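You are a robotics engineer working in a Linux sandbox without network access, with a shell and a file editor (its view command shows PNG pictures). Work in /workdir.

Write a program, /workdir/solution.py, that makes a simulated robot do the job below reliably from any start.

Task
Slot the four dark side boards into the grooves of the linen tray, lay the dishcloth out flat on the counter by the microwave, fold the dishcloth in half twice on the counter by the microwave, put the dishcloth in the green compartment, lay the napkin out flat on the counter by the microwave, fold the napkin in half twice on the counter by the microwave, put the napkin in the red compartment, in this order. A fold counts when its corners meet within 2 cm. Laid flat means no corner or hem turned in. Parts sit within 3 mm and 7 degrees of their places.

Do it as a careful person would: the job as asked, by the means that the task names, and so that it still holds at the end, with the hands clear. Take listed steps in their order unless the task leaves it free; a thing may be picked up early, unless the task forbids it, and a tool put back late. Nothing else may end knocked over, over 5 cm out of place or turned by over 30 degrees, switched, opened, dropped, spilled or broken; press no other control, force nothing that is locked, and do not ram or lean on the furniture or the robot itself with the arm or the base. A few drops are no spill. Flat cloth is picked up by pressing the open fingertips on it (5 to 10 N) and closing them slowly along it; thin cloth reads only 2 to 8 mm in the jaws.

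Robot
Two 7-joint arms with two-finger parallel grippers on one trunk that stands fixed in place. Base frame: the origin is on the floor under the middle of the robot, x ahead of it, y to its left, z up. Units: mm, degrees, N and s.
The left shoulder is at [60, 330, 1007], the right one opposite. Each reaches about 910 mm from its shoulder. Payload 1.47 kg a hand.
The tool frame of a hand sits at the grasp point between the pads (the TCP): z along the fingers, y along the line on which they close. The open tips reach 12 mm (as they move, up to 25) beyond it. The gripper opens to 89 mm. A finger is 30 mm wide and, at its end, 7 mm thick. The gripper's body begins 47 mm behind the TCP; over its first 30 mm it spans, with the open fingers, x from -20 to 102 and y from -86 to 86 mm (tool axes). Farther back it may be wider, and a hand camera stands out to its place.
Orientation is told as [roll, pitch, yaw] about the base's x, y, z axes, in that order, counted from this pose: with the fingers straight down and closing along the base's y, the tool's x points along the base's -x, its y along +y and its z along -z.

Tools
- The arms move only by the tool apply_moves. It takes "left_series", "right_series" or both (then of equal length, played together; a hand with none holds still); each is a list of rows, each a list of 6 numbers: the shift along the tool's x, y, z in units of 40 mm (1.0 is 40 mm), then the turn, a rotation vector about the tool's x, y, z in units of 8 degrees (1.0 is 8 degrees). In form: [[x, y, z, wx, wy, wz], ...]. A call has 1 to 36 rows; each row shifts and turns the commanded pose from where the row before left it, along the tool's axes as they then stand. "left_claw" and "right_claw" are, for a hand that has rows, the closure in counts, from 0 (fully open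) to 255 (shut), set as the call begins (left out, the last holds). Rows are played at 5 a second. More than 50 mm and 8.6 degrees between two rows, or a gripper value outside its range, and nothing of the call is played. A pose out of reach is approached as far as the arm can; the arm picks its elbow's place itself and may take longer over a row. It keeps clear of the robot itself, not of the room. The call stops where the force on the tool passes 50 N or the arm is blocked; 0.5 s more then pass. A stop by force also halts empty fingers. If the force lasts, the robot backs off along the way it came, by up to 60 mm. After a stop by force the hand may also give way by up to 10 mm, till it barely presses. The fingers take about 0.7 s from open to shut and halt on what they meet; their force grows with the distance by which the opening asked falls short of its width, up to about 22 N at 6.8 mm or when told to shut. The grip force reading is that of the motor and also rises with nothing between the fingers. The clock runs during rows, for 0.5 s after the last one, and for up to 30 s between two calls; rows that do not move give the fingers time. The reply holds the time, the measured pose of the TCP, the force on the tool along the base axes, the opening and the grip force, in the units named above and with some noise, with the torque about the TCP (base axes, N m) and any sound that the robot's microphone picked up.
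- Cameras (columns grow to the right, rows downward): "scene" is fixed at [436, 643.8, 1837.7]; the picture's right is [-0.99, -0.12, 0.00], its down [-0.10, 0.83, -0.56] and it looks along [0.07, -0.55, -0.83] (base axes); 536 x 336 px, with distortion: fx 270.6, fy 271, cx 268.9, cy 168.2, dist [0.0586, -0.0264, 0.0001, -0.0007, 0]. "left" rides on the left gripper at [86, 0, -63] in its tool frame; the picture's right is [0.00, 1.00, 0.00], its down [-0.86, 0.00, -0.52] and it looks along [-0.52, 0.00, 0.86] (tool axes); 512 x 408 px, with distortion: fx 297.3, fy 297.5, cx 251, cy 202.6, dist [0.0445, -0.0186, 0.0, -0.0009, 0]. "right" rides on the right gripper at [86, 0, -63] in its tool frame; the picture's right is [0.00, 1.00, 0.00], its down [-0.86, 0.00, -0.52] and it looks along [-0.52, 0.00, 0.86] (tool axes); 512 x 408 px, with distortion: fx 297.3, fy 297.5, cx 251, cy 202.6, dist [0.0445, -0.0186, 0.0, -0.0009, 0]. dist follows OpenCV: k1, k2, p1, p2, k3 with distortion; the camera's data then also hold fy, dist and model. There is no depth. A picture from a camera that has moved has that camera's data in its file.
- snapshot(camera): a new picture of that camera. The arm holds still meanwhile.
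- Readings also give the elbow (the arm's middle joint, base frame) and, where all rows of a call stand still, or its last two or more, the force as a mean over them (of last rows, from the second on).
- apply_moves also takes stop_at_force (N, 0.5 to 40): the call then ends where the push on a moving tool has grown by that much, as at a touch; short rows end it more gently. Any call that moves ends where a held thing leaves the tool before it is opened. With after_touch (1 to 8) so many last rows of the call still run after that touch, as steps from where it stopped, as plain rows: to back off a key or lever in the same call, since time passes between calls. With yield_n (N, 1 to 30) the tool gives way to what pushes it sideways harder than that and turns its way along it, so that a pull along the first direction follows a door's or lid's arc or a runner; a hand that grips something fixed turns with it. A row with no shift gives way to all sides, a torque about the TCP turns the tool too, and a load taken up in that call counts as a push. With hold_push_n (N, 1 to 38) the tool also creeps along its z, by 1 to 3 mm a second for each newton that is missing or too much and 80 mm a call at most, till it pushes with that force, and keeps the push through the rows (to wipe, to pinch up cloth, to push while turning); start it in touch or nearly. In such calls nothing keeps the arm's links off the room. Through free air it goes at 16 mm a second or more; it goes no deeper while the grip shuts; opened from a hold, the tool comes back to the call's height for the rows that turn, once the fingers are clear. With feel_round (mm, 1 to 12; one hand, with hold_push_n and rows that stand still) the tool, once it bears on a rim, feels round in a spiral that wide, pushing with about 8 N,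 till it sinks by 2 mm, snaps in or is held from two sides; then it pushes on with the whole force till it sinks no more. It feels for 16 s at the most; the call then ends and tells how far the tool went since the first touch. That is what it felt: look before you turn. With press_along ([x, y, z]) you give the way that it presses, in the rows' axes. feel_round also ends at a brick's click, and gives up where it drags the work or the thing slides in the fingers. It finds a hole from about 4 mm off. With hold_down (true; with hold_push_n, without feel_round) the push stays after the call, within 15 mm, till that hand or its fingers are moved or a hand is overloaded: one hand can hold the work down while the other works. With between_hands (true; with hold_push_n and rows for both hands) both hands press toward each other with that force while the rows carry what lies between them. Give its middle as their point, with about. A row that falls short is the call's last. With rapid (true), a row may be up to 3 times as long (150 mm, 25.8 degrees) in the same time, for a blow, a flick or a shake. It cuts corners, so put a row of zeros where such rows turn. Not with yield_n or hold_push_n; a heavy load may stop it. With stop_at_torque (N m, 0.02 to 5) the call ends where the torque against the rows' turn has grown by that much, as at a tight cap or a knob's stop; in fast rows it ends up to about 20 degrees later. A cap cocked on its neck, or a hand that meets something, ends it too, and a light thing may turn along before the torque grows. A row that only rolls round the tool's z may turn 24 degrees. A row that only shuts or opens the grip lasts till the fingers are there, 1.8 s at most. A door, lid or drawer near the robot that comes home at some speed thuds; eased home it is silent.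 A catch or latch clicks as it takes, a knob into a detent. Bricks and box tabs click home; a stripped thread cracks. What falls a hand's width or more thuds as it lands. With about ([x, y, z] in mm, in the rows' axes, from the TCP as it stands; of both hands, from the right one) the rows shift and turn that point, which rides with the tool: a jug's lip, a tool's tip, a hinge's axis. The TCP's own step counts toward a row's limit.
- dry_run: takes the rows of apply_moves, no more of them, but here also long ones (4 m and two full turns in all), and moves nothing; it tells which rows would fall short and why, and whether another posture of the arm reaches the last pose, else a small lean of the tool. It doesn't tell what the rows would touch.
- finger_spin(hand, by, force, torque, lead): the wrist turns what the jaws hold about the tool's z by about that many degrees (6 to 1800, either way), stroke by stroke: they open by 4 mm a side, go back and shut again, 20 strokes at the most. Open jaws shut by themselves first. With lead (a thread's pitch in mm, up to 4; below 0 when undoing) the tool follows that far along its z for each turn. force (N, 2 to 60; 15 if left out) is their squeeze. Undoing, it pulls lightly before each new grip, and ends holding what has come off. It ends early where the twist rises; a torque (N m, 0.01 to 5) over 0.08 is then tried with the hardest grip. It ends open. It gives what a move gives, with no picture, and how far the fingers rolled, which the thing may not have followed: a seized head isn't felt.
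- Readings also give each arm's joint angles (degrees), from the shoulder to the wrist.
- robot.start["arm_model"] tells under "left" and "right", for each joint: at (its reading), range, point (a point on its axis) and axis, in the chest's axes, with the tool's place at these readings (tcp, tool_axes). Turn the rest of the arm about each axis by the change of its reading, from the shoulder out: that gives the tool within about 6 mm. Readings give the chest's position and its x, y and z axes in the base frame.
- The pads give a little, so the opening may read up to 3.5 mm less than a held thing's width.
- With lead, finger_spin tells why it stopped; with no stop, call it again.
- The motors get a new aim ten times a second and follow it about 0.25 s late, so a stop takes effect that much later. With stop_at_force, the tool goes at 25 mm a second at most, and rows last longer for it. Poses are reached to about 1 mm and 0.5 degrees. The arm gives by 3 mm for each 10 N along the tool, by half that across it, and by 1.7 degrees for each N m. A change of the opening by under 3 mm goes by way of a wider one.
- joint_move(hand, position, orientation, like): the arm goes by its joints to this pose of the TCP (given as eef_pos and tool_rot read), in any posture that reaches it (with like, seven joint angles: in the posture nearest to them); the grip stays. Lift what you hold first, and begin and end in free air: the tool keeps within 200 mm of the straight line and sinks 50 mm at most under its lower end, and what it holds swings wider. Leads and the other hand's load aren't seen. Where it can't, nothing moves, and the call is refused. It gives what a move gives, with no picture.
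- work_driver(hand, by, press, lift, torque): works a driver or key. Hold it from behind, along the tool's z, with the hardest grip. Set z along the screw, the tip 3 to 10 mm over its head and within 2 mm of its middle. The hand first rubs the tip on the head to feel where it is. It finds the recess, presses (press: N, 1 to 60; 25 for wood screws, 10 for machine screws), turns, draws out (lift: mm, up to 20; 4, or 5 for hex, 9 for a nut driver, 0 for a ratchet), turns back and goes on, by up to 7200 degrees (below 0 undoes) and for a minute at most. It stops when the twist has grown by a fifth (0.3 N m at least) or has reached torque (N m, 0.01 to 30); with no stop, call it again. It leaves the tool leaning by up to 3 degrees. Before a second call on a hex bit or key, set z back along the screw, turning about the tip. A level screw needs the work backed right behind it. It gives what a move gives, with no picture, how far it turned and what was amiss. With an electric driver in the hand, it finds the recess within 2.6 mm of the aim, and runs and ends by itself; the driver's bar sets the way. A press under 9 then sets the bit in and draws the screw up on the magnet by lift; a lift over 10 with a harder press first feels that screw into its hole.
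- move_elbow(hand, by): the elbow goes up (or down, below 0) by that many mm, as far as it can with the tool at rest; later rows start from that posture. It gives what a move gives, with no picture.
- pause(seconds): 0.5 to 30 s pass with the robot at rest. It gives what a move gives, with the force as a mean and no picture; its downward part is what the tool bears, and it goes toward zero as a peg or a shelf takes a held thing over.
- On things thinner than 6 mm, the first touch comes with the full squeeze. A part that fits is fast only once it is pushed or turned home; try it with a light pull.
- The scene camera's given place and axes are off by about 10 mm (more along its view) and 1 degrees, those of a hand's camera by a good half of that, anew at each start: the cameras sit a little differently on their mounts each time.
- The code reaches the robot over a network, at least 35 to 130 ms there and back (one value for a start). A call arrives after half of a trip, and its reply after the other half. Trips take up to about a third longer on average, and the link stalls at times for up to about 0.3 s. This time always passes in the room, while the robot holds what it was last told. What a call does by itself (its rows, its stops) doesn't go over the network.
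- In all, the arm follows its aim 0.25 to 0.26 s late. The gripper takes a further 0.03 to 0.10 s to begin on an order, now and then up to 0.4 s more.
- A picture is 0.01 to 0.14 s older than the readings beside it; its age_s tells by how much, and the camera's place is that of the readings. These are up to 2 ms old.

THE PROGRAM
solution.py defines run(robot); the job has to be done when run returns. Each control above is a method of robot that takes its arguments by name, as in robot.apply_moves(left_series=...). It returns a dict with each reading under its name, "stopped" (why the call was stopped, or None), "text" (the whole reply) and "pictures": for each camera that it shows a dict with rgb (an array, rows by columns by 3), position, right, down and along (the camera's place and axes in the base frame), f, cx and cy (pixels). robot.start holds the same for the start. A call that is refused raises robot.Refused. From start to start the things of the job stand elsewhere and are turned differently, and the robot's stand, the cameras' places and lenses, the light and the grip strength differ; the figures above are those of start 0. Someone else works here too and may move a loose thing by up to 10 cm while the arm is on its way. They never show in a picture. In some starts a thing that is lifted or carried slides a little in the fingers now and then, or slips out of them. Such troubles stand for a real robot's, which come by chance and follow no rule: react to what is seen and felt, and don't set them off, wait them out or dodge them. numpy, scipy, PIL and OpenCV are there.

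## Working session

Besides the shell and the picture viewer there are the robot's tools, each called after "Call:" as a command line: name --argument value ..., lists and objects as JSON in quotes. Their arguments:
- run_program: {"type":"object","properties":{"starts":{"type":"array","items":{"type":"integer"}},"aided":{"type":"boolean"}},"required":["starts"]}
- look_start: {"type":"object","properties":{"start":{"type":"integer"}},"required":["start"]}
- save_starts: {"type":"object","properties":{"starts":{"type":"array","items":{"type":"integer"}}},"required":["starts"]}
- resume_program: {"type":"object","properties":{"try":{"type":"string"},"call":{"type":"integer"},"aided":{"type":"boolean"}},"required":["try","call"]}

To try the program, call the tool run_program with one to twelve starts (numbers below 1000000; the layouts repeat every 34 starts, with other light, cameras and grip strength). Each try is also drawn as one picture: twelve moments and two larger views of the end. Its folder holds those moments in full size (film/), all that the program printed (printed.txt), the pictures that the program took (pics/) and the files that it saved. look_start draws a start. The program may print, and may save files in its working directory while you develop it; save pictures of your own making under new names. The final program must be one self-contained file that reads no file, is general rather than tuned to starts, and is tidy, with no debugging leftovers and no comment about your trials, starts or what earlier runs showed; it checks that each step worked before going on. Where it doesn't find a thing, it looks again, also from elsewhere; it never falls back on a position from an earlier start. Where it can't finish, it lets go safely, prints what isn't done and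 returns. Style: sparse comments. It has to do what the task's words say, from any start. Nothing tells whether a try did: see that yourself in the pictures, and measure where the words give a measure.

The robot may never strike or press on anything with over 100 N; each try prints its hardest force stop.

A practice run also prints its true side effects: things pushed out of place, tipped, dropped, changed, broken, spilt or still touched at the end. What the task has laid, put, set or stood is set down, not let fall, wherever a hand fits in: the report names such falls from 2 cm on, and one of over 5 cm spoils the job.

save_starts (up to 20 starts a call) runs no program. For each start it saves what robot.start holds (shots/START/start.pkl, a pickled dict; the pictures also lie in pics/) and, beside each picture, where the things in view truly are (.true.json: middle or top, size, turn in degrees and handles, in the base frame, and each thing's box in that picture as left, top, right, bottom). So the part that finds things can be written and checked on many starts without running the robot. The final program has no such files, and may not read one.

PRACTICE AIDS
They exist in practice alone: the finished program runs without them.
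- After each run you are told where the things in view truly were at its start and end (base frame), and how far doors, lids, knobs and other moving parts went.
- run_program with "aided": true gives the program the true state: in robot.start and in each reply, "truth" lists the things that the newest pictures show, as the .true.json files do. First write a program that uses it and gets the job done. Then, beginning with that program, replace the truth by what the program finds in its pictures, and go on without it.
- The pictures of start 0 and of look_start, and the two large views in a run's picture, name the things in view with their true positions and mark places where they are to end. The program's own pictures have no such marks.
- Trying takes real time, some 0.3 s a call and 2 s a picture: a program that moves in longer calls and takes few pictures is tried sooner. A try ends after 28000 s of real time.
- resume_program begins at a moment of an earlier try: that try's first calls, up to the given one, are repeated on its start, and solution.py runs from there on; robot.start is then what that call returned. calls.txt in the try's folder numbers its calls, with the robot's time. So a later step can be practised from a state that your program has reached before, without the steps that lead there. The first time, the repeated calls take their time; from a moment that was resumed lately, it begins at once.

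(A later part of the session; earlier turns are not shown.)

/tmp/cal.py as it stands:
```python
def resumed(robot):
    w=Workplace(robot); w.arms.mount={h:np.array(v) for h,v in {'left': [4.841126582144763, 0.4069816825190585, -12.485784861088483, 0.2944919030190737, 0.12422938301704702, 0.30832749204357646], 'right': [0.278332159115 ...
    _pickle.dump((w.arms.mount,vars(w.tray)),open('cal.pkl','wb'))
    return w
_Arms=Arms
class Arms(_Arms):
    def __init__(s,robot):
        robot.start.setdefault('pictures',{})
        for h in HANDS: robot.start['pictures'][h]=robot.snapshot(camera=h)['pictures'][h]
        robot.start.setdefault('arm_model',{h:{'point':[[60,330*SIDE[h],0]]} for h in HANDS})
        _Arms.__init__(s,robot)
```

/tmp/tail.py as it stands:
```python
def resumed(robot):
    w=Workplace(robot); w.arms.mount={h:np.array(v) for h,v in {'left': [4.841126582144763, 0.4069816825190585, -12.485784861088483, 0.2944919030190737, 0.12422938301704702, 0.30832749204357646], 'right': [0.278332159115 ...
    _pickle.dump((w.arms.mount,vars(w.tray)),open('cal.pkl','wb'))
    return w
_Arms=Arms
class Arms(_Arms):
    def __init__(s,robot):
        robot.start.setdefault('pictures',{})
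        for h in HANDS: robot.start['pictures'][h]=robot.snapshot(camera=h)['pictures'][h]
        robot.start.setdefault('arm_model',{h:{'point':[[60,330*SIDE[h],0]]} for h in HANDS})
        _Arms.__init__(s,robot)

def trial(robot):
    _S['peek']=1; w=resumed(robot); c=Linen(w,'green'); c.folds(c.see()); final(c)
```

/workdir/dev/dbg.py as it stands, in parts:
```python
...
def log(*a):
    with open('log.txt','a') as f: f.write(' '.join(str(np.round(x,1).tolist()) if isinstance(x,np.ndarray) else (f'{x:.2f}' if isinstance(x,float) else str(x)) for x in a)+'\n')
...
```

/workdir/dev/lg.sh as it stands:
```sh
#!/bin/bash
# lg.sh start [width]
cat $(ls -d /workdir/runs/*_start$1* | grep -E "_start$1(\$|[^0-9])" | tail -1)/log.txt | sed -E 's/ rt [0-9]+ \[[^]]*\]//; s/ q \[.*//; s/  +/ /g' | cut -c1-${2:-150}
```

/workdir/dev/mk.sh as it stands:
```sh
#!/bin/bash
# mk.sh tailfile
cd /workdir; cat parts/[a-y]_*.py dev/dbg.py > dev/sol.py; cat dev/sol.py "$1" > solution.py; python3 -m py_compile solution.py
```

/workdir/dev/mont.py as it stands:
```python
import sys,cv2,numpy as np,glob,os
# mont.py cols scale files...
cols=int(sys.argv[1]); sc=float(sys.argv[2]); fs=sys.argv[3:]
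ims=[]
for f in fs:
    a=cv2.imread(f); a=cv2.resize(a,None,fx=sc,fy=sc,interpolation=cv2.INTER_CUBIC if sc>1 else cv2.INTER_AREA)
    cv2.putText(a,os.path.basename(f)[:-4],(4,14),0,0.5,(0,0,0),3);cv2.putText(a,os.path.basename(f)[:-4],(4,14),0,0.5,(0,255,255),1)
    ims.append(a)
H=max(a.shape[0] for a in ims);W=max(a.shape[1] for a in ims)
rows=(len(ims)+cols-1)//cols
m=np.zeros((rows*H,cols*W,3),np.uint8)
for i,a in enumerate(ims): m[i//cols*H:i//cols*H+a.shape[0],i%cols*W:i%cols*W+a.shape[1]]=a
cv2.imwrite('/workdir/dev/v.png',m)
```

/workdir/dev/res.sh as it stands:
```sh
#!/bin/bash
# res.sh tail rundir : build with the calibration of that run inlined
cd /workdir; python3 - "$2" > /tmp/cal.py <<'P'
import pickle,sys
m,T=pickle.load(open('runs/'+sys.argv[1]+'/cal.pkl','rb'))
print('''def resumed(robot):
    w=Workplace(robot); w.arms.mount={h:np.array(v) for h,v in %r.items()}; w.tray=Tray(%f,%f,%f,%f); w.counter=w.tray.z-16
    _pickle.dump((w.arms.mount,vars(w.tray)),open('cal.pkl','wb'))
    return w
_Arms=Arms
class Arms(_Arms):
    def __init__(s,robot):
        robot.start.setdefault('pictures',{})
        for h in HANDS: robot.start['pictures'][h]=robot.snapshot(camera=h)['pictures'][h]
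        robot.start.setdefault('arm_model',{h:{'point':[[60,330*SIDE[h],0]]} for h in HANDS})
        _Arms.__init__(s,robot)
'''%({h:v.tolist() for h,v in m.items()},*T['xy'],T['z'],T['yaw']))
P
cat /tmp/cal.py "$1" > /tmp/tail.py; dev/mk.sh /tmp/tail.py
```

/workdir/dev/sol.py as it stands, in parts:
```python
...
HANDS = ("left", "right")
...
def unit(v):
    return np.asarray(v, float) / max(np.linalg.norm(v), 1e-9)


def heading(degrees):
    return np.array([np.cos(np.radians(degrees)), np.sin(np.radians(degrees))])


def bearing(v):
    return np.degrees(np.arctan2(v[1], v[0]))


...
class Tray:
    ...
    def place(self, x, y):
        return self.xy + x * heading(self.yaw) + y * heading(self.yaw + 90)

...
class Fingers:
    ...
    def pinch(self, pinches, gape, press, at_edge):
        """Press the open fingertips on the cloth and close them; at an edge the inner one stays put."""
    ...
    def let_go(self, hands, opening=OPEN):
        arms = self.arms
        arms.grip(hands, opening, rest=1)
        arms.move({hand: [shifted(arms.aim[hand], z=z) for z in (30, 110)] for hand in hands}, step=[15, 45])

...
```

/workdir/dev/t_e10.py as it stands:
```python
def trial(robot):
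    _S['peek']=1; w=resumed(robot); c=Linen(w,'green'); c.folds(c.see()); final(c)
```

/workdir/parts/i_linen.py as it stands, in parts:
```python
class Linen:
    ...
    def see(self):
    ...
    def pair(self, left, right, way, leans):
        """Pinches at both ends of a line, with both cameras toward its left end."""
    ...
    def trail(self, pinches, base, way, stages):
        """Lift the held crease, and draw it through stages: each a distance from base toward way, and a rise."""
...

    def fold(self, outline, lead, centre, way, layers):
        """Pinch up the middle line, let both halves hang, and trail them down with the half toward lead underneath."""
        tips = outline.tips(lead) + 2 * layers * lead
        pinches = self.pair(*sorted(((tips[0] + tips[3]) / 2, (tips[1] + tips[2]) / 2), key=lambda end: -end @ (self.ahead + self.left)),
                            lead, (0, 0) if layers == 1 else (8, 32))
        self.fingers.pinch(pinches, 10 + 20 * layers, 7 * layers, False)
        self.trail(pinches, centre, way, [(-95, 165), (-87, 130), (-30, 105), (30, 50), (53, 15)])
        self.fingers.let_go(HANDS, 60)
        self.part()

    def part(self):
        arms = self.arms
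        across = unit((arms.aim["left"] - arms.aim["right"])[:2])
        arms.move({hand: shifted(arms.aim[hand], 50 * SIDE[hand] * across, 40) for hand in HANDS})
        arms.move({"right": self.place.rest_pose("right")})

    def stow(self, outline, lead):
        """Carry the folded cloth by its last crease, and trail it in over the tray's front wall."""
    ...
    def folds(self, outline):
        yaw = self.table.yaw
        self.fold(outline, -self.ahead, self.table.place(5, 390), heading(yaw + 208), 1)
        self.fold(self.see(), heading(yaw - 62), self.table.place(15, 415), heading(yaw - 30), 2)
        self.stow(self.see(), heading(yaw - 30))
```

View /workdir/dev/v.png

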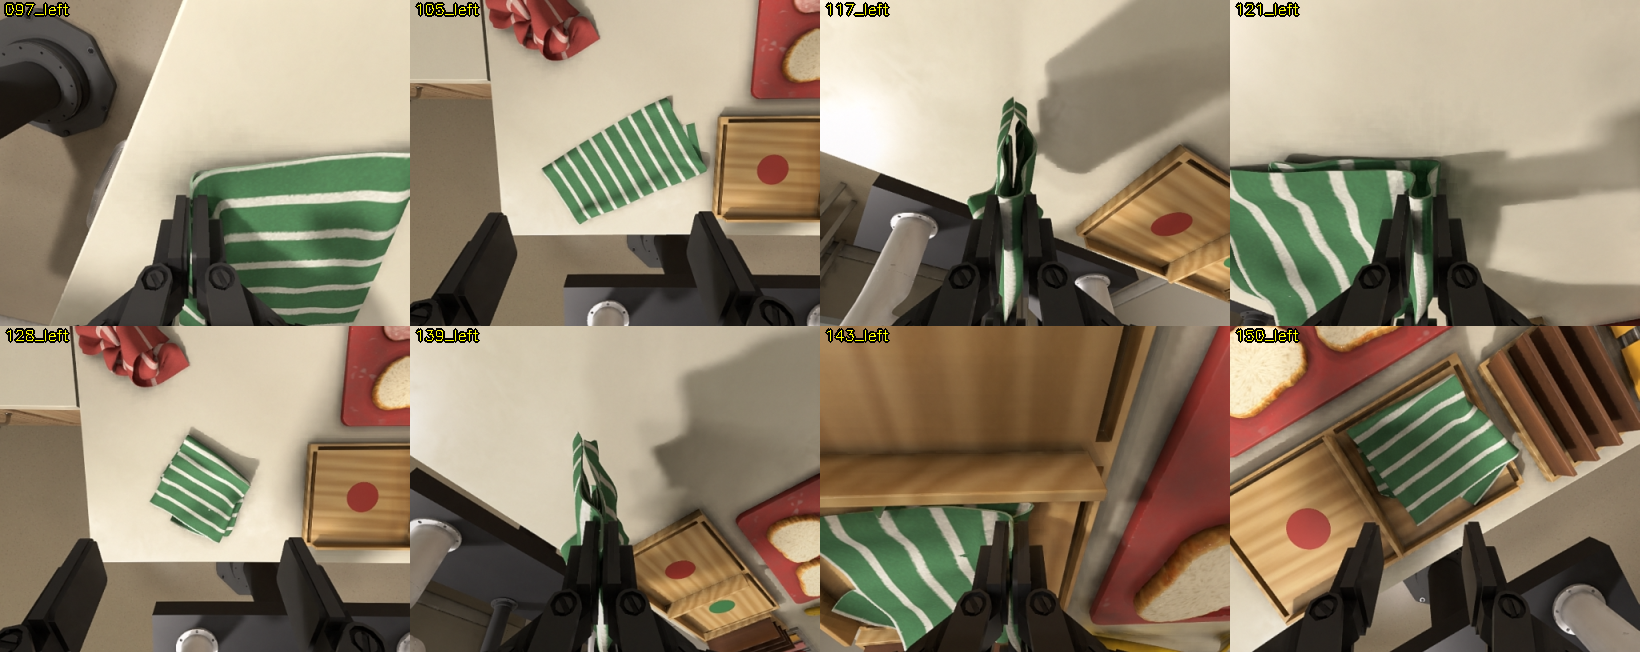

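```bash
cd /workdir && python3 - <<'E'
p='parts/i_linen.py'; s=open(p).read()
a=s.index('    def fold(self'); b=s.index('    def part(self')
s=s[:a]+'''    def fold(self, ends, lead, centre, way, layers):
        """Pinch up the line between ends, let both halves hang, and trail them down, the half toward lead underneath."""
        pinches = self.pair(*ends, lead, (0, 0) if layers == 1 else (8, 32))
        self.fingers.pinch(pinches, 10 + 20 * layers, 7 * layers, False)
        stages = np.array([(-190, 165), (-170, 142), (-45, 112), (5, 80), (40, 40), (55, 15)]) * (1.1 - 0.1 * layers)
        self.trail(pinches, centre, way, stages)
        self.fingers.let_go(HANDS, 60)
        self.part()

    def first_fold(self, outline):
        tips = outline.tips(self.ahead)
        side = np.linalg.norm(tips - np.roll(tips, 1, 0), axis=1).max() + 3
        ends = [0.35 * (near + far) / 2 + 0.65 * (near + side / 2 * unit(far - near)) for near, far in zip(tips[:2], tips[::-1])]
        log("  ends", tips, np.array(ends), side)  #D
        self.fold(ends, self.ahead, self.table.place(0, 417), heading(self.table.yaw + 25), 1)

    def second_fold(self, outline):
        tips = outline.tips(heading(self.table.yaw + 25))
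        lead, creased = unit(tips[2] - tips[3]), (tips[2] + tips[3]) / 2
        across = heading(bearing(lead) + 90)
        ends = [creased, creased + ((tips[0] + tips[1]) / 2 - creased) @ across * across]
        self.fold(ends, lead, self.table.place(55, 400), heading(self.table.yaw - 20), 2)

'''+s[b:]
a=s.index('        yaw = self.table.yaw\n        self.fold(outline')
s=s[:a]+'''        self.first_fold(outline)
        self.second_fold(self.see())
        self.stow(self.see(), heading(self.table.yaw - 20))
'''
open(p,'w').write(s)
E
dev/res.sh dev/t_e10.py 024_start3
```

```text
(no output)
```

Call:
resume_program --try "024_start3" --call 62 --aided true

```text
start 3: the program ran to its end; ended at 187 s after 61 calls; force stops 0; side effects: none; picture: runs/029_start3/film.png
truly, at the start (base frame, mm): side board middle [530.0, -336.0, 942.0], turned 5.0 degrees; side board middle [533.0, -370.0, 942.0], turned 5.0 degrees; side board middle [536.0, -404.0, 942.0], turned 5.0 degrees; side board middle [539.0, -438.0, 942.0], turned 5.0 degrees; dishcloth middle [681.0, 200.0, 929.0], its own corners [[641.0, 293.0, 929.0], [749.0, 229.0, 911.0], [743.0, 196.0, 920.0], [566.0, 221.0, 911.0]], 26% lying open; counter by the microwave top [680.0, 300.0, 910.0], turned -90.0 degrees; green compartment top [552.0, -192.0, 926.0], turned -90.0 degrees; napkin middle [825.0, 443.0, 933.0], its own corners [[836.0, 419.0, 911.0], [801.0, 338.0, 913.0], [846.0, 374.0, 911.0], [826.0, 527.0, 911.0]], 20% lying open; red compartment top [552.0, 2.0, 926.0], turned -90.0 degrees; linen tray middle [555.0, -95.0, 933.0], turned -90.0 degrees; slotted rack middle [535.0, -387.0, 918.0], turned -85.0 degrees
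truly, at the end (base frame, mm): side board middle [530.0, -336.0, 942.0], turned 5.0 degrees; side board middle [533.0, -370.0, 942.0], turned 5.0 degrees; side board middle [536.0, -404.0, 942.0], turned 5.0 degrees; side board middle [539.0, -438.0, 942.0], turned 5.0 degrees; dishcloth middle [546.0, -183.0, 933.0], its own corners [[454.0, -186.0, 962.0], [451.0, -201.0, 945.0], [502.0, -273.0, 927.0], [503.0, -265.0, 929.0]], 30% lying open; counter by the microwave top [680.0, 300.0, 910.0], turned -90.0 degrees; green compartment top [552.0, -192.0, 926.0], turned -90.0 degrees; napkin middle [825.0, 443.0, 933.0], its own corners [[836.0, 419.0, 911.0], [801.0, 338.0, 913.0], [846.0, 374.0, 911.0], [826.0, 527.0, 911.0]], 20% lying open; red compartment top [552.0, 2.0, 926.0], turned -90.0 degrees; linen tray middle [555.0, -95.0, 933.0], turned -90.0 degrees; slotted rack middle [535.0, -387.0, 918.0], turned -85.0 degrees; cheddar strip middle [507.0, -522.0, 920.0], turned -2.0 degrees; cheddar strip middle [603.0, -522.0, 920.0], turned 2.0 degrees; bread slice middle [762.0, -219.0, 928.0]; ham strip middle [507.0, -594.0, 921.0], turned -2.0 degrees; bread slice middle [760.0, -63.0, 928.0]
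truly, parts that move: microwave power dial turns from 0 (shut) to 180 (open) degrees: 180 at the start, 180 to 180 on the way, 180 at the end; microwave timer dial turns from 0 (shut) to 300 (open) degrees: 0 at the start, 0 to 0 on the way, 0 at the end; microwave door turns from 0 (shut) to 100 (open) degrees: 0 at the start, 0 to 0 on the way, 0 at the end
```

```bash
cd /workdir; dev/lg.sh 3 190; P=$(ls -d runs/*_start3 | tail -1)/pics; echo $P; F=($(ls $P/*left.png)); python3 dev/mont.py 4 0.8 ${F[@]:4:8}
```

```text
see#1 t 84.00 77151 [[721, 463, 911], [732, 178, 914], [457, 158, 911], [444, 438, 913]] 0.98 925 
 ends [[443.1, 433.8], [459.2, 161.0], [729.0, 178.1], [716.1, 457.9]] [[582.5, 446.1], [598.3, 169.8]] 283.11
shut l t 100.10 F [0.5, 0.6, 4.5] w 3.00 6.40
shut r t 100.10 F [-0.2, -0.6, 5.4] w 2.40 7.40
 hang [[578, 453, 949], [596, 168, 955], [592, 162, 946], [577, 443, 948]] [(3.0, [0.0, 0.0, -0.0]), (2.4, [-1.0, -1.0, -0.0])]
 laid [[436, 428, 913], [557, 167, 915], [561, 161, 916], [435, 412, 916]] [(3.0, [0.0, 1.0, 0.0]), (2.4, [-1.0, -1.0, 0.0])]
see#2 t 121.60 38887 [[437, 432, 914], [537, 168, 915], [540, 161, 917], [435, 417, 916]] 0.51 925 GAP2 7 15
SHORT [455.0, 283.0, 1109.0, -158.0, 30.0, 12.0] r t 125.30 F [-0.1, -0.2, 0.1] w 88.60 0.10
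shut l t 138.00 F [-2.3, 0.3, 11.2] w 6.20 5.30
shut r t 138.00 F [1.7, 1.3, 9.0] w 10.20 24.10
 hang [[505, 308, 911], [518, 295, 913], [489, 283, 929], [467, 313, 963]] [(5.1, [-0.0, 0.0, 0.0]), (9.6, [-0.0, 0.0, -0.0])]
 laid [[514, 313, 929], [526, 310, 911], [523, 258, 911], [531, 263, 913]] [(5.1, [-0.0, -0.0, 0.0]), (9.7, [0.0, 0.0, -1.0])]
see#3 t 155.10 20447 [[510, 313, 926], [524, 312, 911], [522, 260, 911], [524, 262, 921]] 0.28 939 GAP4 56
shut l t 165.70 F [2.8, -0.7, 9.6] w 7.30 6.40
shut r t 165.70 F [2.5, 0.3, 10.5] w 9.90 27.10
 hang [[623, 293, 958], [644, 273, 974], [623, 213, 1002], [584, 234, 1027]] [(5.9, [-1.0, 0.0, 1.0]), (9.9, [0.0, 0.0, 0.0])]
 laid [[454, -184, 962], [451, -201, 945], [502, -272, 927], [502, -265, 929]] [(5.9, [-0.0, 0.0, 0.0]), (9.9, [-0.0, 0.0, 0.0])]
final#4 t 186.90 [-8.0, 10.0] [[454, -186, 962], [451, -201, 945], [502, -273, 927], [503, -265, 929]] 0.30 962 
runs/029_start3/pics
```

View /workdir/dev/v.png

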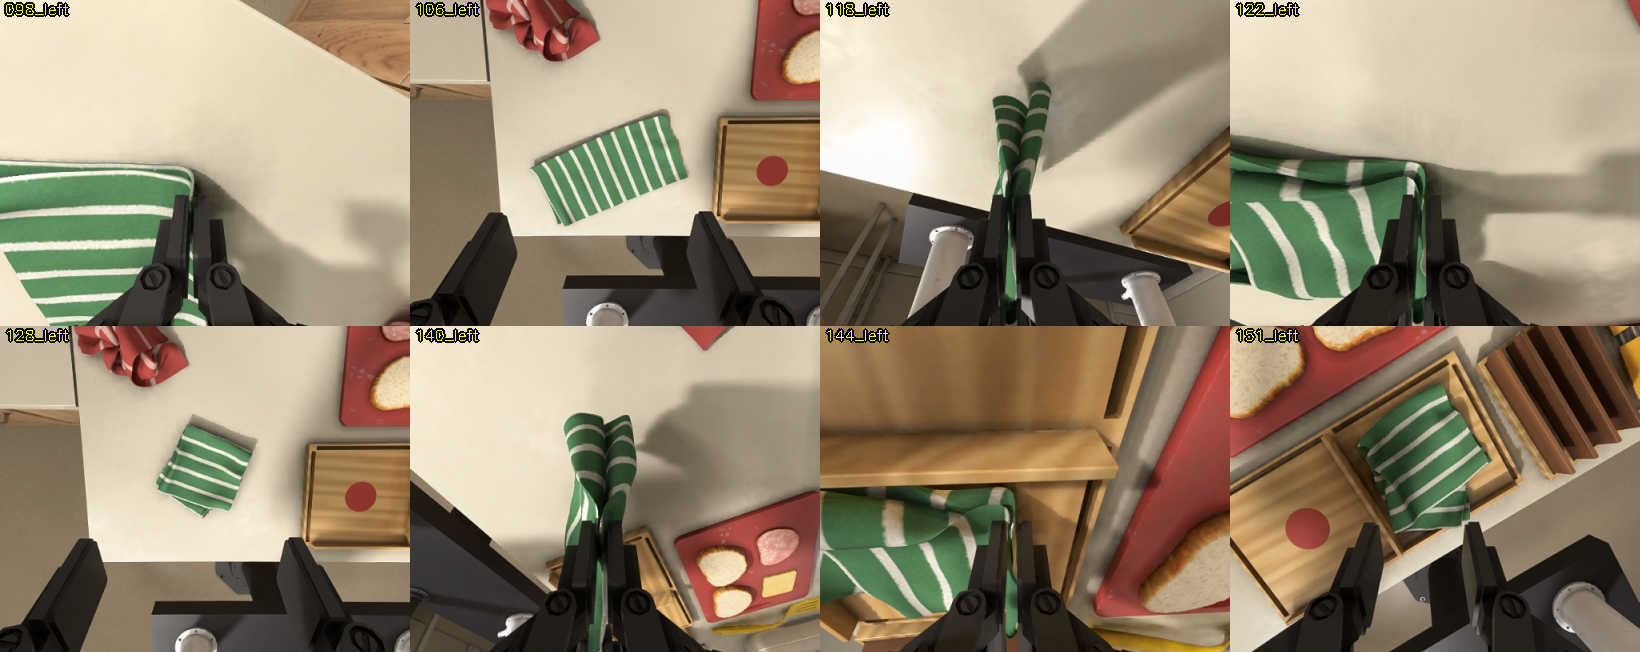

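```bash
cd /workdir && wc -l parts/* dev/* 2>/dev/null; cat parts/a_core.py
```

```text
     222 parts/a_core.py
      95 parts/b_tray.py
      60 parts/c_boardsee.py
     102 parts/d_clothsee.py
      81 parts/f_survey.py
     137 parts/g_boards.py
      97 parts/h_fingers.py
     144 parts/i_linen.py
      56 dev/base0.py
      93 dev/base1.py
       8 dev/crop.py
      61 dev/dbg.py
     192 dev/h_linen_old.py
       3 dev/lg.sh
      43 dev/lib.py
       3 dev/mk.sh
      13 dev/mont.py
      10 dev/pin.py
      19 dev/res.sh
   10947 dev/scenes0.png
   11145 dev/scenes1.png
    9452 dev/scenes2.png
      16 dev/seq.py
     999 dev/sol.py
      21 dev/summ.py
      11 dev/t_boards.py
       5 dev/t_cloth.py
      25 dev/t_e1.py
       2 dev/t_e10.py
      42 dev/t_e2.py
      18 dev/t_e3.py
       6 dev/t_e4.py
      49 dev/t_e5.py
      73 dev/t_e6.py
       4 dev/t_e7.py
      23 dev/t_e8.py
      12 dev/t_e9.py
      13 dev/tiles.py
    7146 dev/v.png
       2 dev/var.sh
   41450 total
"""Build the linen tray, then flatten, fold and stow the dishcloth and the napkin."""
import itertools

import cv2
import numpy as np
from scipy import ndimage
from scipy.optimize import least_squares
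from scipy.spatial.transform import Rotation

HANDS = ("left", "right")
SIDE = {"left": 1, "right": -1}
OTHER = {"left": "right", "right": "left"}
FINGERS_DOWN = np.diag([-1.0, 1.0, -1.0])
OPEN = 88.7
TIP = 24.5
WRIST_BACK, WRIST_ASIDE, ARM_SPAN = 247.0, 76.0, 636.0

DISC_GAP, DISC_RADIUS, TRAY_FLOOR = 194.0, 30.0, 16.0
BOARD_LENGTH, BOARD_THICK, BOARD_HEIGHT, BOARD_TOP = 180.0, 6.0, 54.0, 59.0
CLOTH_SIDE = 280.0
GROOVES = [(95, -98, 90), (95, 98, 90), (-2, 194, 0), (-2, -194, 0)]


class Failure(Exception):
    """A step that cannot be completed."""


def unit(v):
    return np.asarray(v, float) / max(np.linalg.norm(v), 1e-9)


def heading(degrees):
    return np.array([np.cos(np.radians(degrees)), np.sin(np.radians(degrees))])


def bearing(v):
    return np.degrees(np.arctan2(v[1], v[0]))


def nearest(angle, to, period=360):
    return to + (angle - to + period / 2) % period - period / 2


def pose(xy, z, yaw, lean=(0, 0)):
    """TCP place, unwrapped yaw, and the level direction in which the fingers lean (degrees)."""
    return np.array([xy[0], xy[1], z, yaw, lean[0], lean[1]], float)


def shifted(p, xy=(0, 0), z=0.0):
    return p + pose(xy, z, 0)


def lean_matrix(lean):
    return Rotation.from_rotvec([lean[1], -lean[0], 0], degrees=True).as_matrix()


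def axes(p):
    return lean_matrix(p[4:]) @ Rotation.from_euler("z", p[3], degrees=True).as_matrix() @ FINGERS_DOWN


def pose_of(place, frame, near_yaw):
    z = frame[:, 2]
    lean = np.degrees(np.arctan2(np.hypot(z[0], z[1]), -z[2])) * unit(z[:2])
    spin = lean_matrix(lean).T @ frame @ FINGERS_DOWN
    return pose(place, place[2], nearest(bearing(spin[:, 0]), near_yaw), lean)


def row_between(a, b):
    frame = axes(a)
    turn = Rotation.from_matrix(frame.T @ axes(b)).as_rotvec(degrees=True)
    return np.r_[frame.T @ (b[:3] - a[:3]) / 40, turn / 8].tolist()


class View:
    """A picture with its camera; mount corrects the given place and axes, in the camera's frame."""

    def __init__(self, picture, mount=(0,) * 6):
        self.picture = picture
        self.rgb = picture["rgb"]
        given = Rotation.from_matrix(np.array([picture[k] for k in ("right", "down", "along")]).T)
        self.origin = np.array(picture["position"]) + given.apply(mount[:3])
        self.frame = (given * Rotation.from_rotvec(mount[3:], degrees=True)).as_matrix()
        self.lens = np.array([[picture["f"], 0, picture["cx"]],
                              [0, picture.get("fy", picture["f"]), picture["cy"]], [0, 0, 1]])
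        self.dist = np.array(picture.get("dist", np.zeros(5)), float)

    def rays(self, pixels):
        flat = cv2.undistortPoints(np.asarray(pixels, float).reshape(-1, 1, 2), self.lens, self.dist)[:, 0]
        return np.c_[flat, np.ones(len(flat))] @ self.frame.T

    def on_level(self, pixels, z):
        rays = self.rays(pixels)
        return self.origin[:2] + rays[:, :2] * ((z - self.origin[2]) / np.minimum(rays[:, 2:], -1e-3))

    def project(self, points):
        local = (np.asarray(points, float) - self.origin) @ self.frame
        depth = np.maximum(local[..., 2], 1e-3)
        x, y = local[..., 0] / depth, local[..., 1] / depth
        r = np.minimum(x * x + y * y, 2.0)
        k1, k2, p1, p2, k3 = self.dist
        gain = 1 + r * (k1 + r * (k2 + r * k3))
        x, y = np.clip(x, -3, 3), np.clip(y, -3, 3)
        u = x * gain + 2 * p1 * x * y + p2 * (r + 2 * x * x)
        v = y * gain + 2 * p2 * x * y + p1 * (r + 2 * y * y)
        return np.stack([u, v], -1) * np.diag(self.lens)[:2] + self.lens[:2, 2]

    def sample(self, image, xy, z, outside=0):
        """Values of an image at the level places xy (rows by columns by 2)."""
        pixels = self.project(np.dstack([xy, np.broadcast_to(z, xy.shape[:2])])).astype(np.float32)
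        return cv2.remap(image, pixels, None, cv2.INTER_LINEAR, borderValue=outside)

    def tints(self):
        """Log ratios of red and of blue to green."""
        light = np.log(cv2.GaussianBlur(self.rgb.astype(np.float32), (0, 0), 0.6) + 6)
        return light[..., 0] - light[..., 1], light[..., 2] - light[..., 1]


class Arms:
    """Moves the hands through absolute poses and keeps the latest readings."""

    def __init__(self, robot):
        self.robot = robot
        self.reading = robot.start
        self.mount = {hand: np.zeros(6) for hand in HANDS}
        chest = np.array(robot.start["chest position"])
        self.shoulder = {hand: chest + robot.start["arm_model"][hand]["point"][0] for hand in HANDS}
        self.aim = {hand: self.measured(hand) for hand in HANDS}

    def measured(self, hand):
        place = self.reading[hand + "_eef_pos"]
        turn = Rotation.from_euler("xyz", self.reading[hand + "_tool_rot"], degrees=True)
        wound = SIDE[hand] * (self.reading[hand + "_joint angles"][6] + 180)
        return pose_of(place, turn.as_matrix() @ FINGERS_DOWN, bearing(self.outward(hand, place)) + wound)

    def width(self, hand):
        return self.reading[hand + "_grip_width"]

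    def force(self, hand):
        return np.array(self.reading[hand + "_force"])

    def span(self, hand, p):
        """Distance from the shoulder to the wrist that the pose needs."""
        z = axes(p)[:, 2]
        arm = p[:3] - WRIST_BACK * z - self.shoulder[hand]
        return np.hypot(arm @ z, np.linalg.norm(arm - (arm @ z) * z) - WRIST_ASIDE)

    def outward(self, hand, xy):
        return unit(xy[:2] - self.shoulder[hand][:2])

    def reaching(self, hand, p, way=None, most=65):
        """The pose with the least added lean that brings it within reach."""
        if self.span(hand, p) <= ARM_SPAN:
            return p
        way = self.outward(hand, p) if way is None else way
        options = [p + pose((0, 0), 0, 0, way * lean) for lean in range(most + 1)]
        return min(options, key=lambda q: max(self.span(hand, q), ARM_SPAN))

    def move(self, paths, step=100, turn=22, grip=None, rest=0, **options):
        """Play the hands' waypoints together; returns why it stopped early, or None."""
        paths = {hand: [self.reaching(hand, p) for p in np.atleast_2d(path)] for hand, path in paths.items()}
        tracks = {hand: [self.aim[hand]] for hand in paths}
        for leg in range(max(map(len, paths.values()))):
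            goals = {hand: path[min(leg, len(path) - 1)] for hand, path in paths.items()}
            gaps = np.array([goals[hand] - tracks[hand][-1] for hand in paths])
            shift = np.linalg.norm(gaps[:, :3], axis=1).max() / (step[leg] if np.ndim(step) else step)
            swing = (np.abs(gaps[:, 3]) + np.linalg.norm(gaps[:, 4:], axis=1)).max() / turn
            count = int(np.ceil(max(shift, swing, 0.5)))
            for hand in paths:
                tracks[hand] += list(np.linspace(tracks[hand][-1], goals[hand], count + 1)[1:])
        for hand, track in tracks.items():
            track += [track[-1]] * rest
            opening = grip.get(hand) if isinstance(grip, dict) else grip
            if opening is not None:
                options[hand + "_claw"] = int(np.clip(round(255 * (1 - opening / OPEN)), 0, 255))
        for first in range(0, len(track) - 1, 36):
            parts = {hand: track[first:first + 37] for hand, track in tracks.items()}
            series = {hand + "_series": [row_between(a, b) for a, b in zip(part, part[1:])]
                      for hand, part in parts.items()}
            rows = np.concatenate(list(series.values()))
            if np.linalg.norm(rows[:, :3], axis=1).max() > 1.24 or np.linalg.norm(rows[:, 3:], axis=1).max() > 1.06:
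                series["rapid"] = True
            self.reading = self.robot.apply_moves(**series, **options)
            for hand, part in parts.items():
                short = np.linalg.norm(self.measured(hand) - part[-1]) > 9 + 0.5 * np.linalg.norm(self.force(hand))
                drifted = short or self.reading["stopped"] or "hold_push_n" in options
                if short and not self.reading["stopped"] and "hold_push_n" not in options: say(self, hand, "SHORT %s" % part[-1].round().tolist())  #D
                self.aim[hand] = self.measured(hand) if drifted else part[-1]
            if self.reading["stopped"]:
                if "as was asked" not in self.reading["stopped"]: log("STOP", self.reading["clock"], self.reading["stopped"])  #D
                break
        return self.reading["stopped"]

    def grip(self, hands, opening, rest=0):
        return self.move({hand: self.aim[hand] for hand in hands}, grip=opening, rest=rest)

    def settle(self, hand, goal, point, within=0.3):
        """Nudge the hand until a point that rides with it is level with where the goal would put it."""
        local = axes(goal).T @ (point - goal[:3])
        for _ in range(4):
            now = self.measured(hand)
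            gap = (point - now[:3] - axes(now) @ local)[:2]
            if np.linalg.norm(gap) < within:
                break
            self.move({hand: shifted(self.aim[hand], gap)})

    def look(self, camera):
        return dbg_look(self, camera)  #D
        return View(self.robot.snapshot(camera=camera)["pictures"][camera], self.mount[camera])

    def viewpoint(self, hand, target, distance, yaw, lean, right=0.0, down=-0.15):
        """A reachable pose that shows the target above the fingers in the hand's picture."""
        start = View(self.robot.start["pictures"][hand])
        turn = Rotation.from_euler("xyz", self.robot.start[hand + "_tool_rot"], degrees=True)
        tool = turn.as_matrix() @ FINGERS_DOWN
        sight = tool.T @ (start.origin - self.robot.start[hand + "_eef_pos"]
                          + distance * start.frame @ unit([right, down, 1]))
        options = []
        for extra in range(0, 41, 2):
            p = pose((0, 0), 0, yaw, lean + extra * self.outward(hand, target))
            p[:3] = target - axes(p) @ sight
            options.append(p)
        return min(options, key=lambda q: max(self.span(hand, q), ARM_SPAN - 15))
```

```bash
cd /workdir && cat parts/h_fingers.py parts/i_linen.py
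```

```text
class Mishap(Exception):
    """A move with cloth that went wrong and can be tried again."""


class Pinch:
    """A hand's hold on cloth: where the pads meet, the way they close, and how the fingers lean."""

    def __init__(self, hand, xy, way, lean=(0, 0)):
        self.hand, self.xy, self.way, self.lean = hand, xy, way, np.array(lean, float)
        self.yaw = None

    @classmethod
    def of_corner(cls, hand, corner, way, across):
        return cls(hand, corner.xy + 30 * way + 18 * across, way)

    def twist(self, way):
        return nearest(bearing(way) - bearing(self.way), 0)

    def wind(self, arms, goal, way, liked=200):
        """Choose the wrist's turn so that it can twist to way at goal; returns how awkward that is."""
        def awkward(yaw):
            ends = SIDE[self.hand] * np.array([yaw - bearing(arms.outward(self.hand, self.xy)),
                                               yaw + self.twist(way) - bearing(arms.outward(self.hand, goal))])
            return abs(ends.mean() - liked) + 20 * max(np.abs(ends - 180).max() - 160, 0)

        self.yaw = min(bearing(self.way) + np.arange(-630, 631, 180), key=awkward)
        return awkward(self.yaw)

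    def raised(self, rise):
        return pose(self.xy, rise, self.yaw, self.lean)

    def moved(self, xy, rise, way):
        twist = self.twist(way)
        return pose(xy, rise, self.yaw + twist, np.linalg.norm(self.lean) * heading(bearing(self.lean) + twist))


class Fingers:
    """Works on cloth with poses that give the fingertips' place and their rise over the counter."""

    def __init__(self, place):
        self.arms, self.counter = place.arms, place.counter

    def tcp(self, hand, tips, way=None, most=62):
        p = upright = shifted(tips, z=self.counter + TIP)
        spare = max(0, int(most - np.linalg.norm(tips[4:])))
        for _ in range(3):
            p = np.r_[upright[:4], self.arms.reaching(hand, np.r_[p[:4], tips[4:]], way, spare)[4:]]
            frame = axes(p)
            p = shifted(p, -TIP * frame[:2, 2], 15 * abs(frame[2, 0]) - TIP * (1 + frame[2, 2]))
        return p

    def level(self, hand, tips):
        """The pose leaned into reach with both fingertips at one height and the camera clear; else None."""
        way = heading(nearest(tips[3], bearing(self.arms.outward(hand, tips)), 180))
        p = self.tcp(hand, tips, way, 20 if way @ heading(tips[3]) > 0 else 48)
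        return np.r_[tips[:4], p[4:]] if self.arms.span(hand, p) < ARM_SPAN + 4 else None

    def move(self, paths, **options):
        paths = {hand: [self.tcp(hand, p) for p in np.atleast_2d(path)] for hand, path in paths.items()}
        stopped = self.arms.move(paths, **options)
        if stopped:
            raise Mishap(stopped)

    def pinch(self, pinches, gape, press, at_edge):
        """Press the open fingertips on the cloth and close them; at an edge the inner one stays put."""
        arms, lead = self.arms, gape / 2 * at_edge
        starts = {p.hand: self.level(p.hand, shifted(p.raised(0), -lead * p.way)) for p in pinches}
        if any(p is None for p in starts.values()):
            raise Mishap("out of reach")
        self.move({hand: [shifted(p, z=110), shifted(p, z=25)] for hand, p in starts.items()}, step=[90, 35], grip=gape)
        self.move({hand: shifted(p, z=-0.5) for hand, p in starts.items()}, step=8)
        arms.move({hand: shifted(arms.aim[hand], z=0.3 * (arms.force(hand)[2] - press)) for hand in starts})
        for opening in (2 * gape / 3, gape / 3, 0):
            arms.move({p.hand: shifted(arms.aim[p.hand], lead / 4 * p.way, 0.1 * (arms.force(p.hand)[2] - press))
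                       for p in pinches}, grip=opening)
        for hand in starts: say(arms, hand, "shut")  #D
        if not all(map(self.holds, starts)):
            raise Mishap("the pinch came up empty")

    def holds(self, hand):
        return 1 < self.arms.width(hand) < 20

    def let_go(self, hands, opening=OPEN):
        arms = self.arms
        arms.grip(hands, opening, rest=1)
        arms.move({hand: [shifted(arms.aim[hand], z=z) for z in (30, 110)] for hand in hands}, step=[15, 45])

    def stroke(self, xy, shift):
        """Slide the cloth under the shut fingertips of the left hand."""
        arms = self.arms
        start = pose(xy, 0, nearest(bearing(shift) - 90, 180, 180))
        self.move({"left": [shifted(start, z=60), shifted(start, z=15), start]}, step=[90, 25, 6], grip=0)
        pressed = shifted(arms.aim["left"], z=0.3 * (arms.force("left")[2] - 4))
        arms.move({"left": [pressed, shifted(pressed, shift), shifted(pressed, shift), shifted(pressed, shift, 50)]},
                  step=[5, 8, 8, 25])


class Linen:
    """Flattens, folds and stows one cloth on the counter to the left of the tray."""

    def __init__(self, place, colour):
        self.place, self.arms, self.colour = place, place.arms, colour
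        self.fingers = Fingers(place)
        self.table = place.tray
        self.middle = self.table.place(30, 420)
        self.ahead, self.left = heading(self.table.yaw), heading(self.table.yaw + 90)
        self.tried = []
        self.grid = level_grid(self.table.xy, self.table.yaw, np.arange(-200.0, 400), np.arange(200.0, 700))

    def outlines(self, hand):
        return cloth_outlines(self.arms.look(hand), self.colour, self.grid, self.place.counter + 2)

    def see(self):
        arms = self.arms
        for x, y in ((80, 420), (210, 470), (40, 330), (40, 540), (190, 330)):
            above = arms.viewpoint("left", np.r_[self.table.place(x, y), self.place.counter], 470, 180, (22, 0))
            arms.move({"left": above, "right": self.place.rest_pose("right")}, grip=OPEN, rest=1)
            outline = next(iter(self.outlines("left")), None)
            if outline and outline.whole:
                note(self, outline)  #D
                return outline
        raise Failure("it was not found")

    def spot(self, x, y):
        """A corner of the square where the cloth is to lie; x and y are signs."""
        return self.middle + CLOTH_SIDE / 2 * (x * self.ahead + y * self.left)

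    def flatten(self):
        for _ in range(12):
            outline = self.see()
            if outline.flat() and self.in_place(outline):
                return outline
            worth, action, details = max(self.options(outline), key=lambda option: option[0])
            did(action.__name__, worth, details)  #D
            self.tried = self.tried[-4:] + [corner.xy for corner in details if isinstance(corner, Corner)]
            action(*details)
        raise Failure("it could not be laid flat")

    def in_place(self, outline):
        spots = [self.spot(x, y) for x in (-1, 1) for y in (-1, 1)]
        return all(np.linalg.norm(outline.tips() - spot, axis=1).min() < 45 for spot in spots)

    def options(self, outline):
        def fresh(corner):
            return corner.score * 0.3 ** sum(np.linalg.norm(corner.xy - xy) < 15 for xy in self.tried)

        if outline.area > 0.88 * CLOTH_SIDE ** 2 and self.in_place(outline) and len(outline.corners) >= 4:
            yield 3 * min(map(fresh, outline.corners[:4])), self.smooth, outline.corners[:4]
        for corner in outline.corners:
            out = unit(corner.xy - outline.centre) - 0.7 * corner.inward + (self.middle - outline.centre) / 150
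            x, y = np.sign(out @ self.ahead - 0.6), np.sign(out @ self.left)
            gain = (self.spot(x, y) - corner.xy) @ unit(x * self.ahead + y * self.left)
            yield fresh(corner) * np.clip(gain / 90, 0.02, 1) * 0.6, self.drag, (corner, x, y)
        for right, left in itertools.permutations(outline.corners[:5], 2):
            chord = left.xy - right.xy
            if chord @ self.left < 175 or np.linalg.norm(right.xy - self.arms.shoulder["right"][:2]) > 850:
                continue
            hems = outline.hem(left, right), outline.hem(right, left)
            body = hems[0] - hems[1] if max(hems) > 0.3 else cross(right.inward + left.inward, chord)
            trust = 0.35 + 1.2 * max(hems) if np.linalg.norm(chord) < CLOTH_SIDE + 10 else 0
            yield min(fresh(left), fresh(right)) * trust * (1 if body > 0 else 0.7), self.spread, (left, right, np.sign(body))

    def smooth(self, *corners):
        for corner in corners:
            self.fingers.stroke(corner.xy + 24 * corner.inward, -14 * corner.inward)

    def pair(self, left, right, way, leans):
        """Pinches at both ends of a line, with both cameras toward its left end."""
        across = unit(left - right)
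        closing = heading(nearest(bearing(across) + 90, bearing(way), 180))
        pinches = [Pinch(hand, end - (18 + lean / 4) * SIDE[hand] * across, closing, -lean * SIDE[hand] * across)
                   for hand, end, lean in zip(HANDS, (left, right), leans)]
        for p in pinches:
            p.yaw = bearing(across) + 180 * SIDE[p.hand]
        apart = {p.hand: shifted(p.raised(170), 50 * SIDE[p.hand] * across) for p in pinches}
        self.fingers.move({"left": apart["left"]})
        self.fingers.move({"right": apart["right"]})
        return pinches

    def trail(self, pinches, base, way, stages):
        """Lift the held crease, and draw it through stages: each a distance from base toward way, and a rise."""
        half = np.linalg.norm(pinches[0].xy - pinches[1].xy) / 2
        left = heading(bearing(pinches[0].xy - pinches[1].xy) + pinches[0].twist(way))
        self.fingers.move({p.hand: [p.raised(60), p.raised(stages[0][1])] for p in pinches}, step=25)
        peek(self, "hang")  #D
        paths = {p.hand: [p.moved(base + along * way + half * SIDE[p.hand] * left, rise, way) for along, rise in stages]
                 for p in pinches}
        self.fingers.move({hand: path[0] for hand, path in paths.items()}, step=25, turn=8, rest=3)
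        self.fingers.move({hand: path[1:] for hand, path in paths.items()}, step=18, turn=8)
        peek(self, "laid")  #D

    def fold(self, ends, lead, centre, way, layers):
        """Pinch up the line between ends, let both halves hang, and trail them down, the half toward lead underneath."""
        pinches = self.pair(*ends, lead, (0, 0) if layers == 1 else (8, 32))
        self.fingers.pinch(pinches, 10 + 20 * layers, 7 * layers, False)
        stages = np.array([(-190, 165), (-170, 142), (-45, 112), (5, 80), (40, 40), (55, 15)]) * (1.1 - 0.1 * layers)
        self.trail(pinches, centre, way, stages)
        self.fingers.let_go(HANDS, 60)
        self.part()

    def first_fold(self, outline):
        tips = outline.tips(self.ahead)
        side = np.linalg.norm(tips - np.roll(tips, 1, 0), axis=1).max() + 3
        ends = [0.35 * (near + far) / 2 + 0.65 * (near + side / 2 * unit(far - near)) for near, far in zip(tips[:2], tips[::-1])]
        log("  ends", tips, np.array(ends), side)  #D
        self.fold(ends, self.ahead, self.table.place(0, 417), heading(self.table.yaw + 25), 1)

    def second_fold(self, outline):
        tips = outline.tips(heading(self.table.yaw + 25))
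        lead, creased = unit(tips[2] - tips[3]), (tips[2] + tips[3]) / 2
        across = heading(bearing(lead) + 90)
        ends = [creased, creased + ((tips[0] + tips[1]) / 2 - creased) @ across * across]
        self.fold(ends, lead, self.table.place(55, 400), heading(self.table.yaw - 20), 2)

    def part(self):
        arms = self.arms
        across = unit((arms.aim["left"] - arms.aim["right"])[:2])
        arms.move({hand: shifted(arms.aim[hand], 50 * SIDE[hand] * across, 40) for hand in HANDS})
        arms.move({"right": self.place.rest_pose("right")})

    def stow(self, outline, lead):
        """Carry the folded cloth by its last crease, and trail it in over the tray's front wall."""
        tray = self.place.tray
        tips = outline.tips(lead) - 30 * lead
        pinches = self.pair(tips[3], tips[2], -lead, (8, 32))
        self.fingers.pinch(pinches, 48, 12, True)
        self.trail(pinches, tray.mark(self.colour), -heading(tray.yaw),
                   [(along, TRAY_FLOOR + rise) for along, rise in ((130, 190), (110, 150), (33, 110), (-27, 55), (-47, 17))])
        self.fingers.let_go(HANDS, 44)
        self.part()

    def put_away(self):
        outline = self.flatten()
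        self.folds(outline)

    def folds(self, outline):
        self.first_fold(outline)
        self.second_fold(self.see())
        self.stow(self.see(), heading(self.table.yaw - 20))
```

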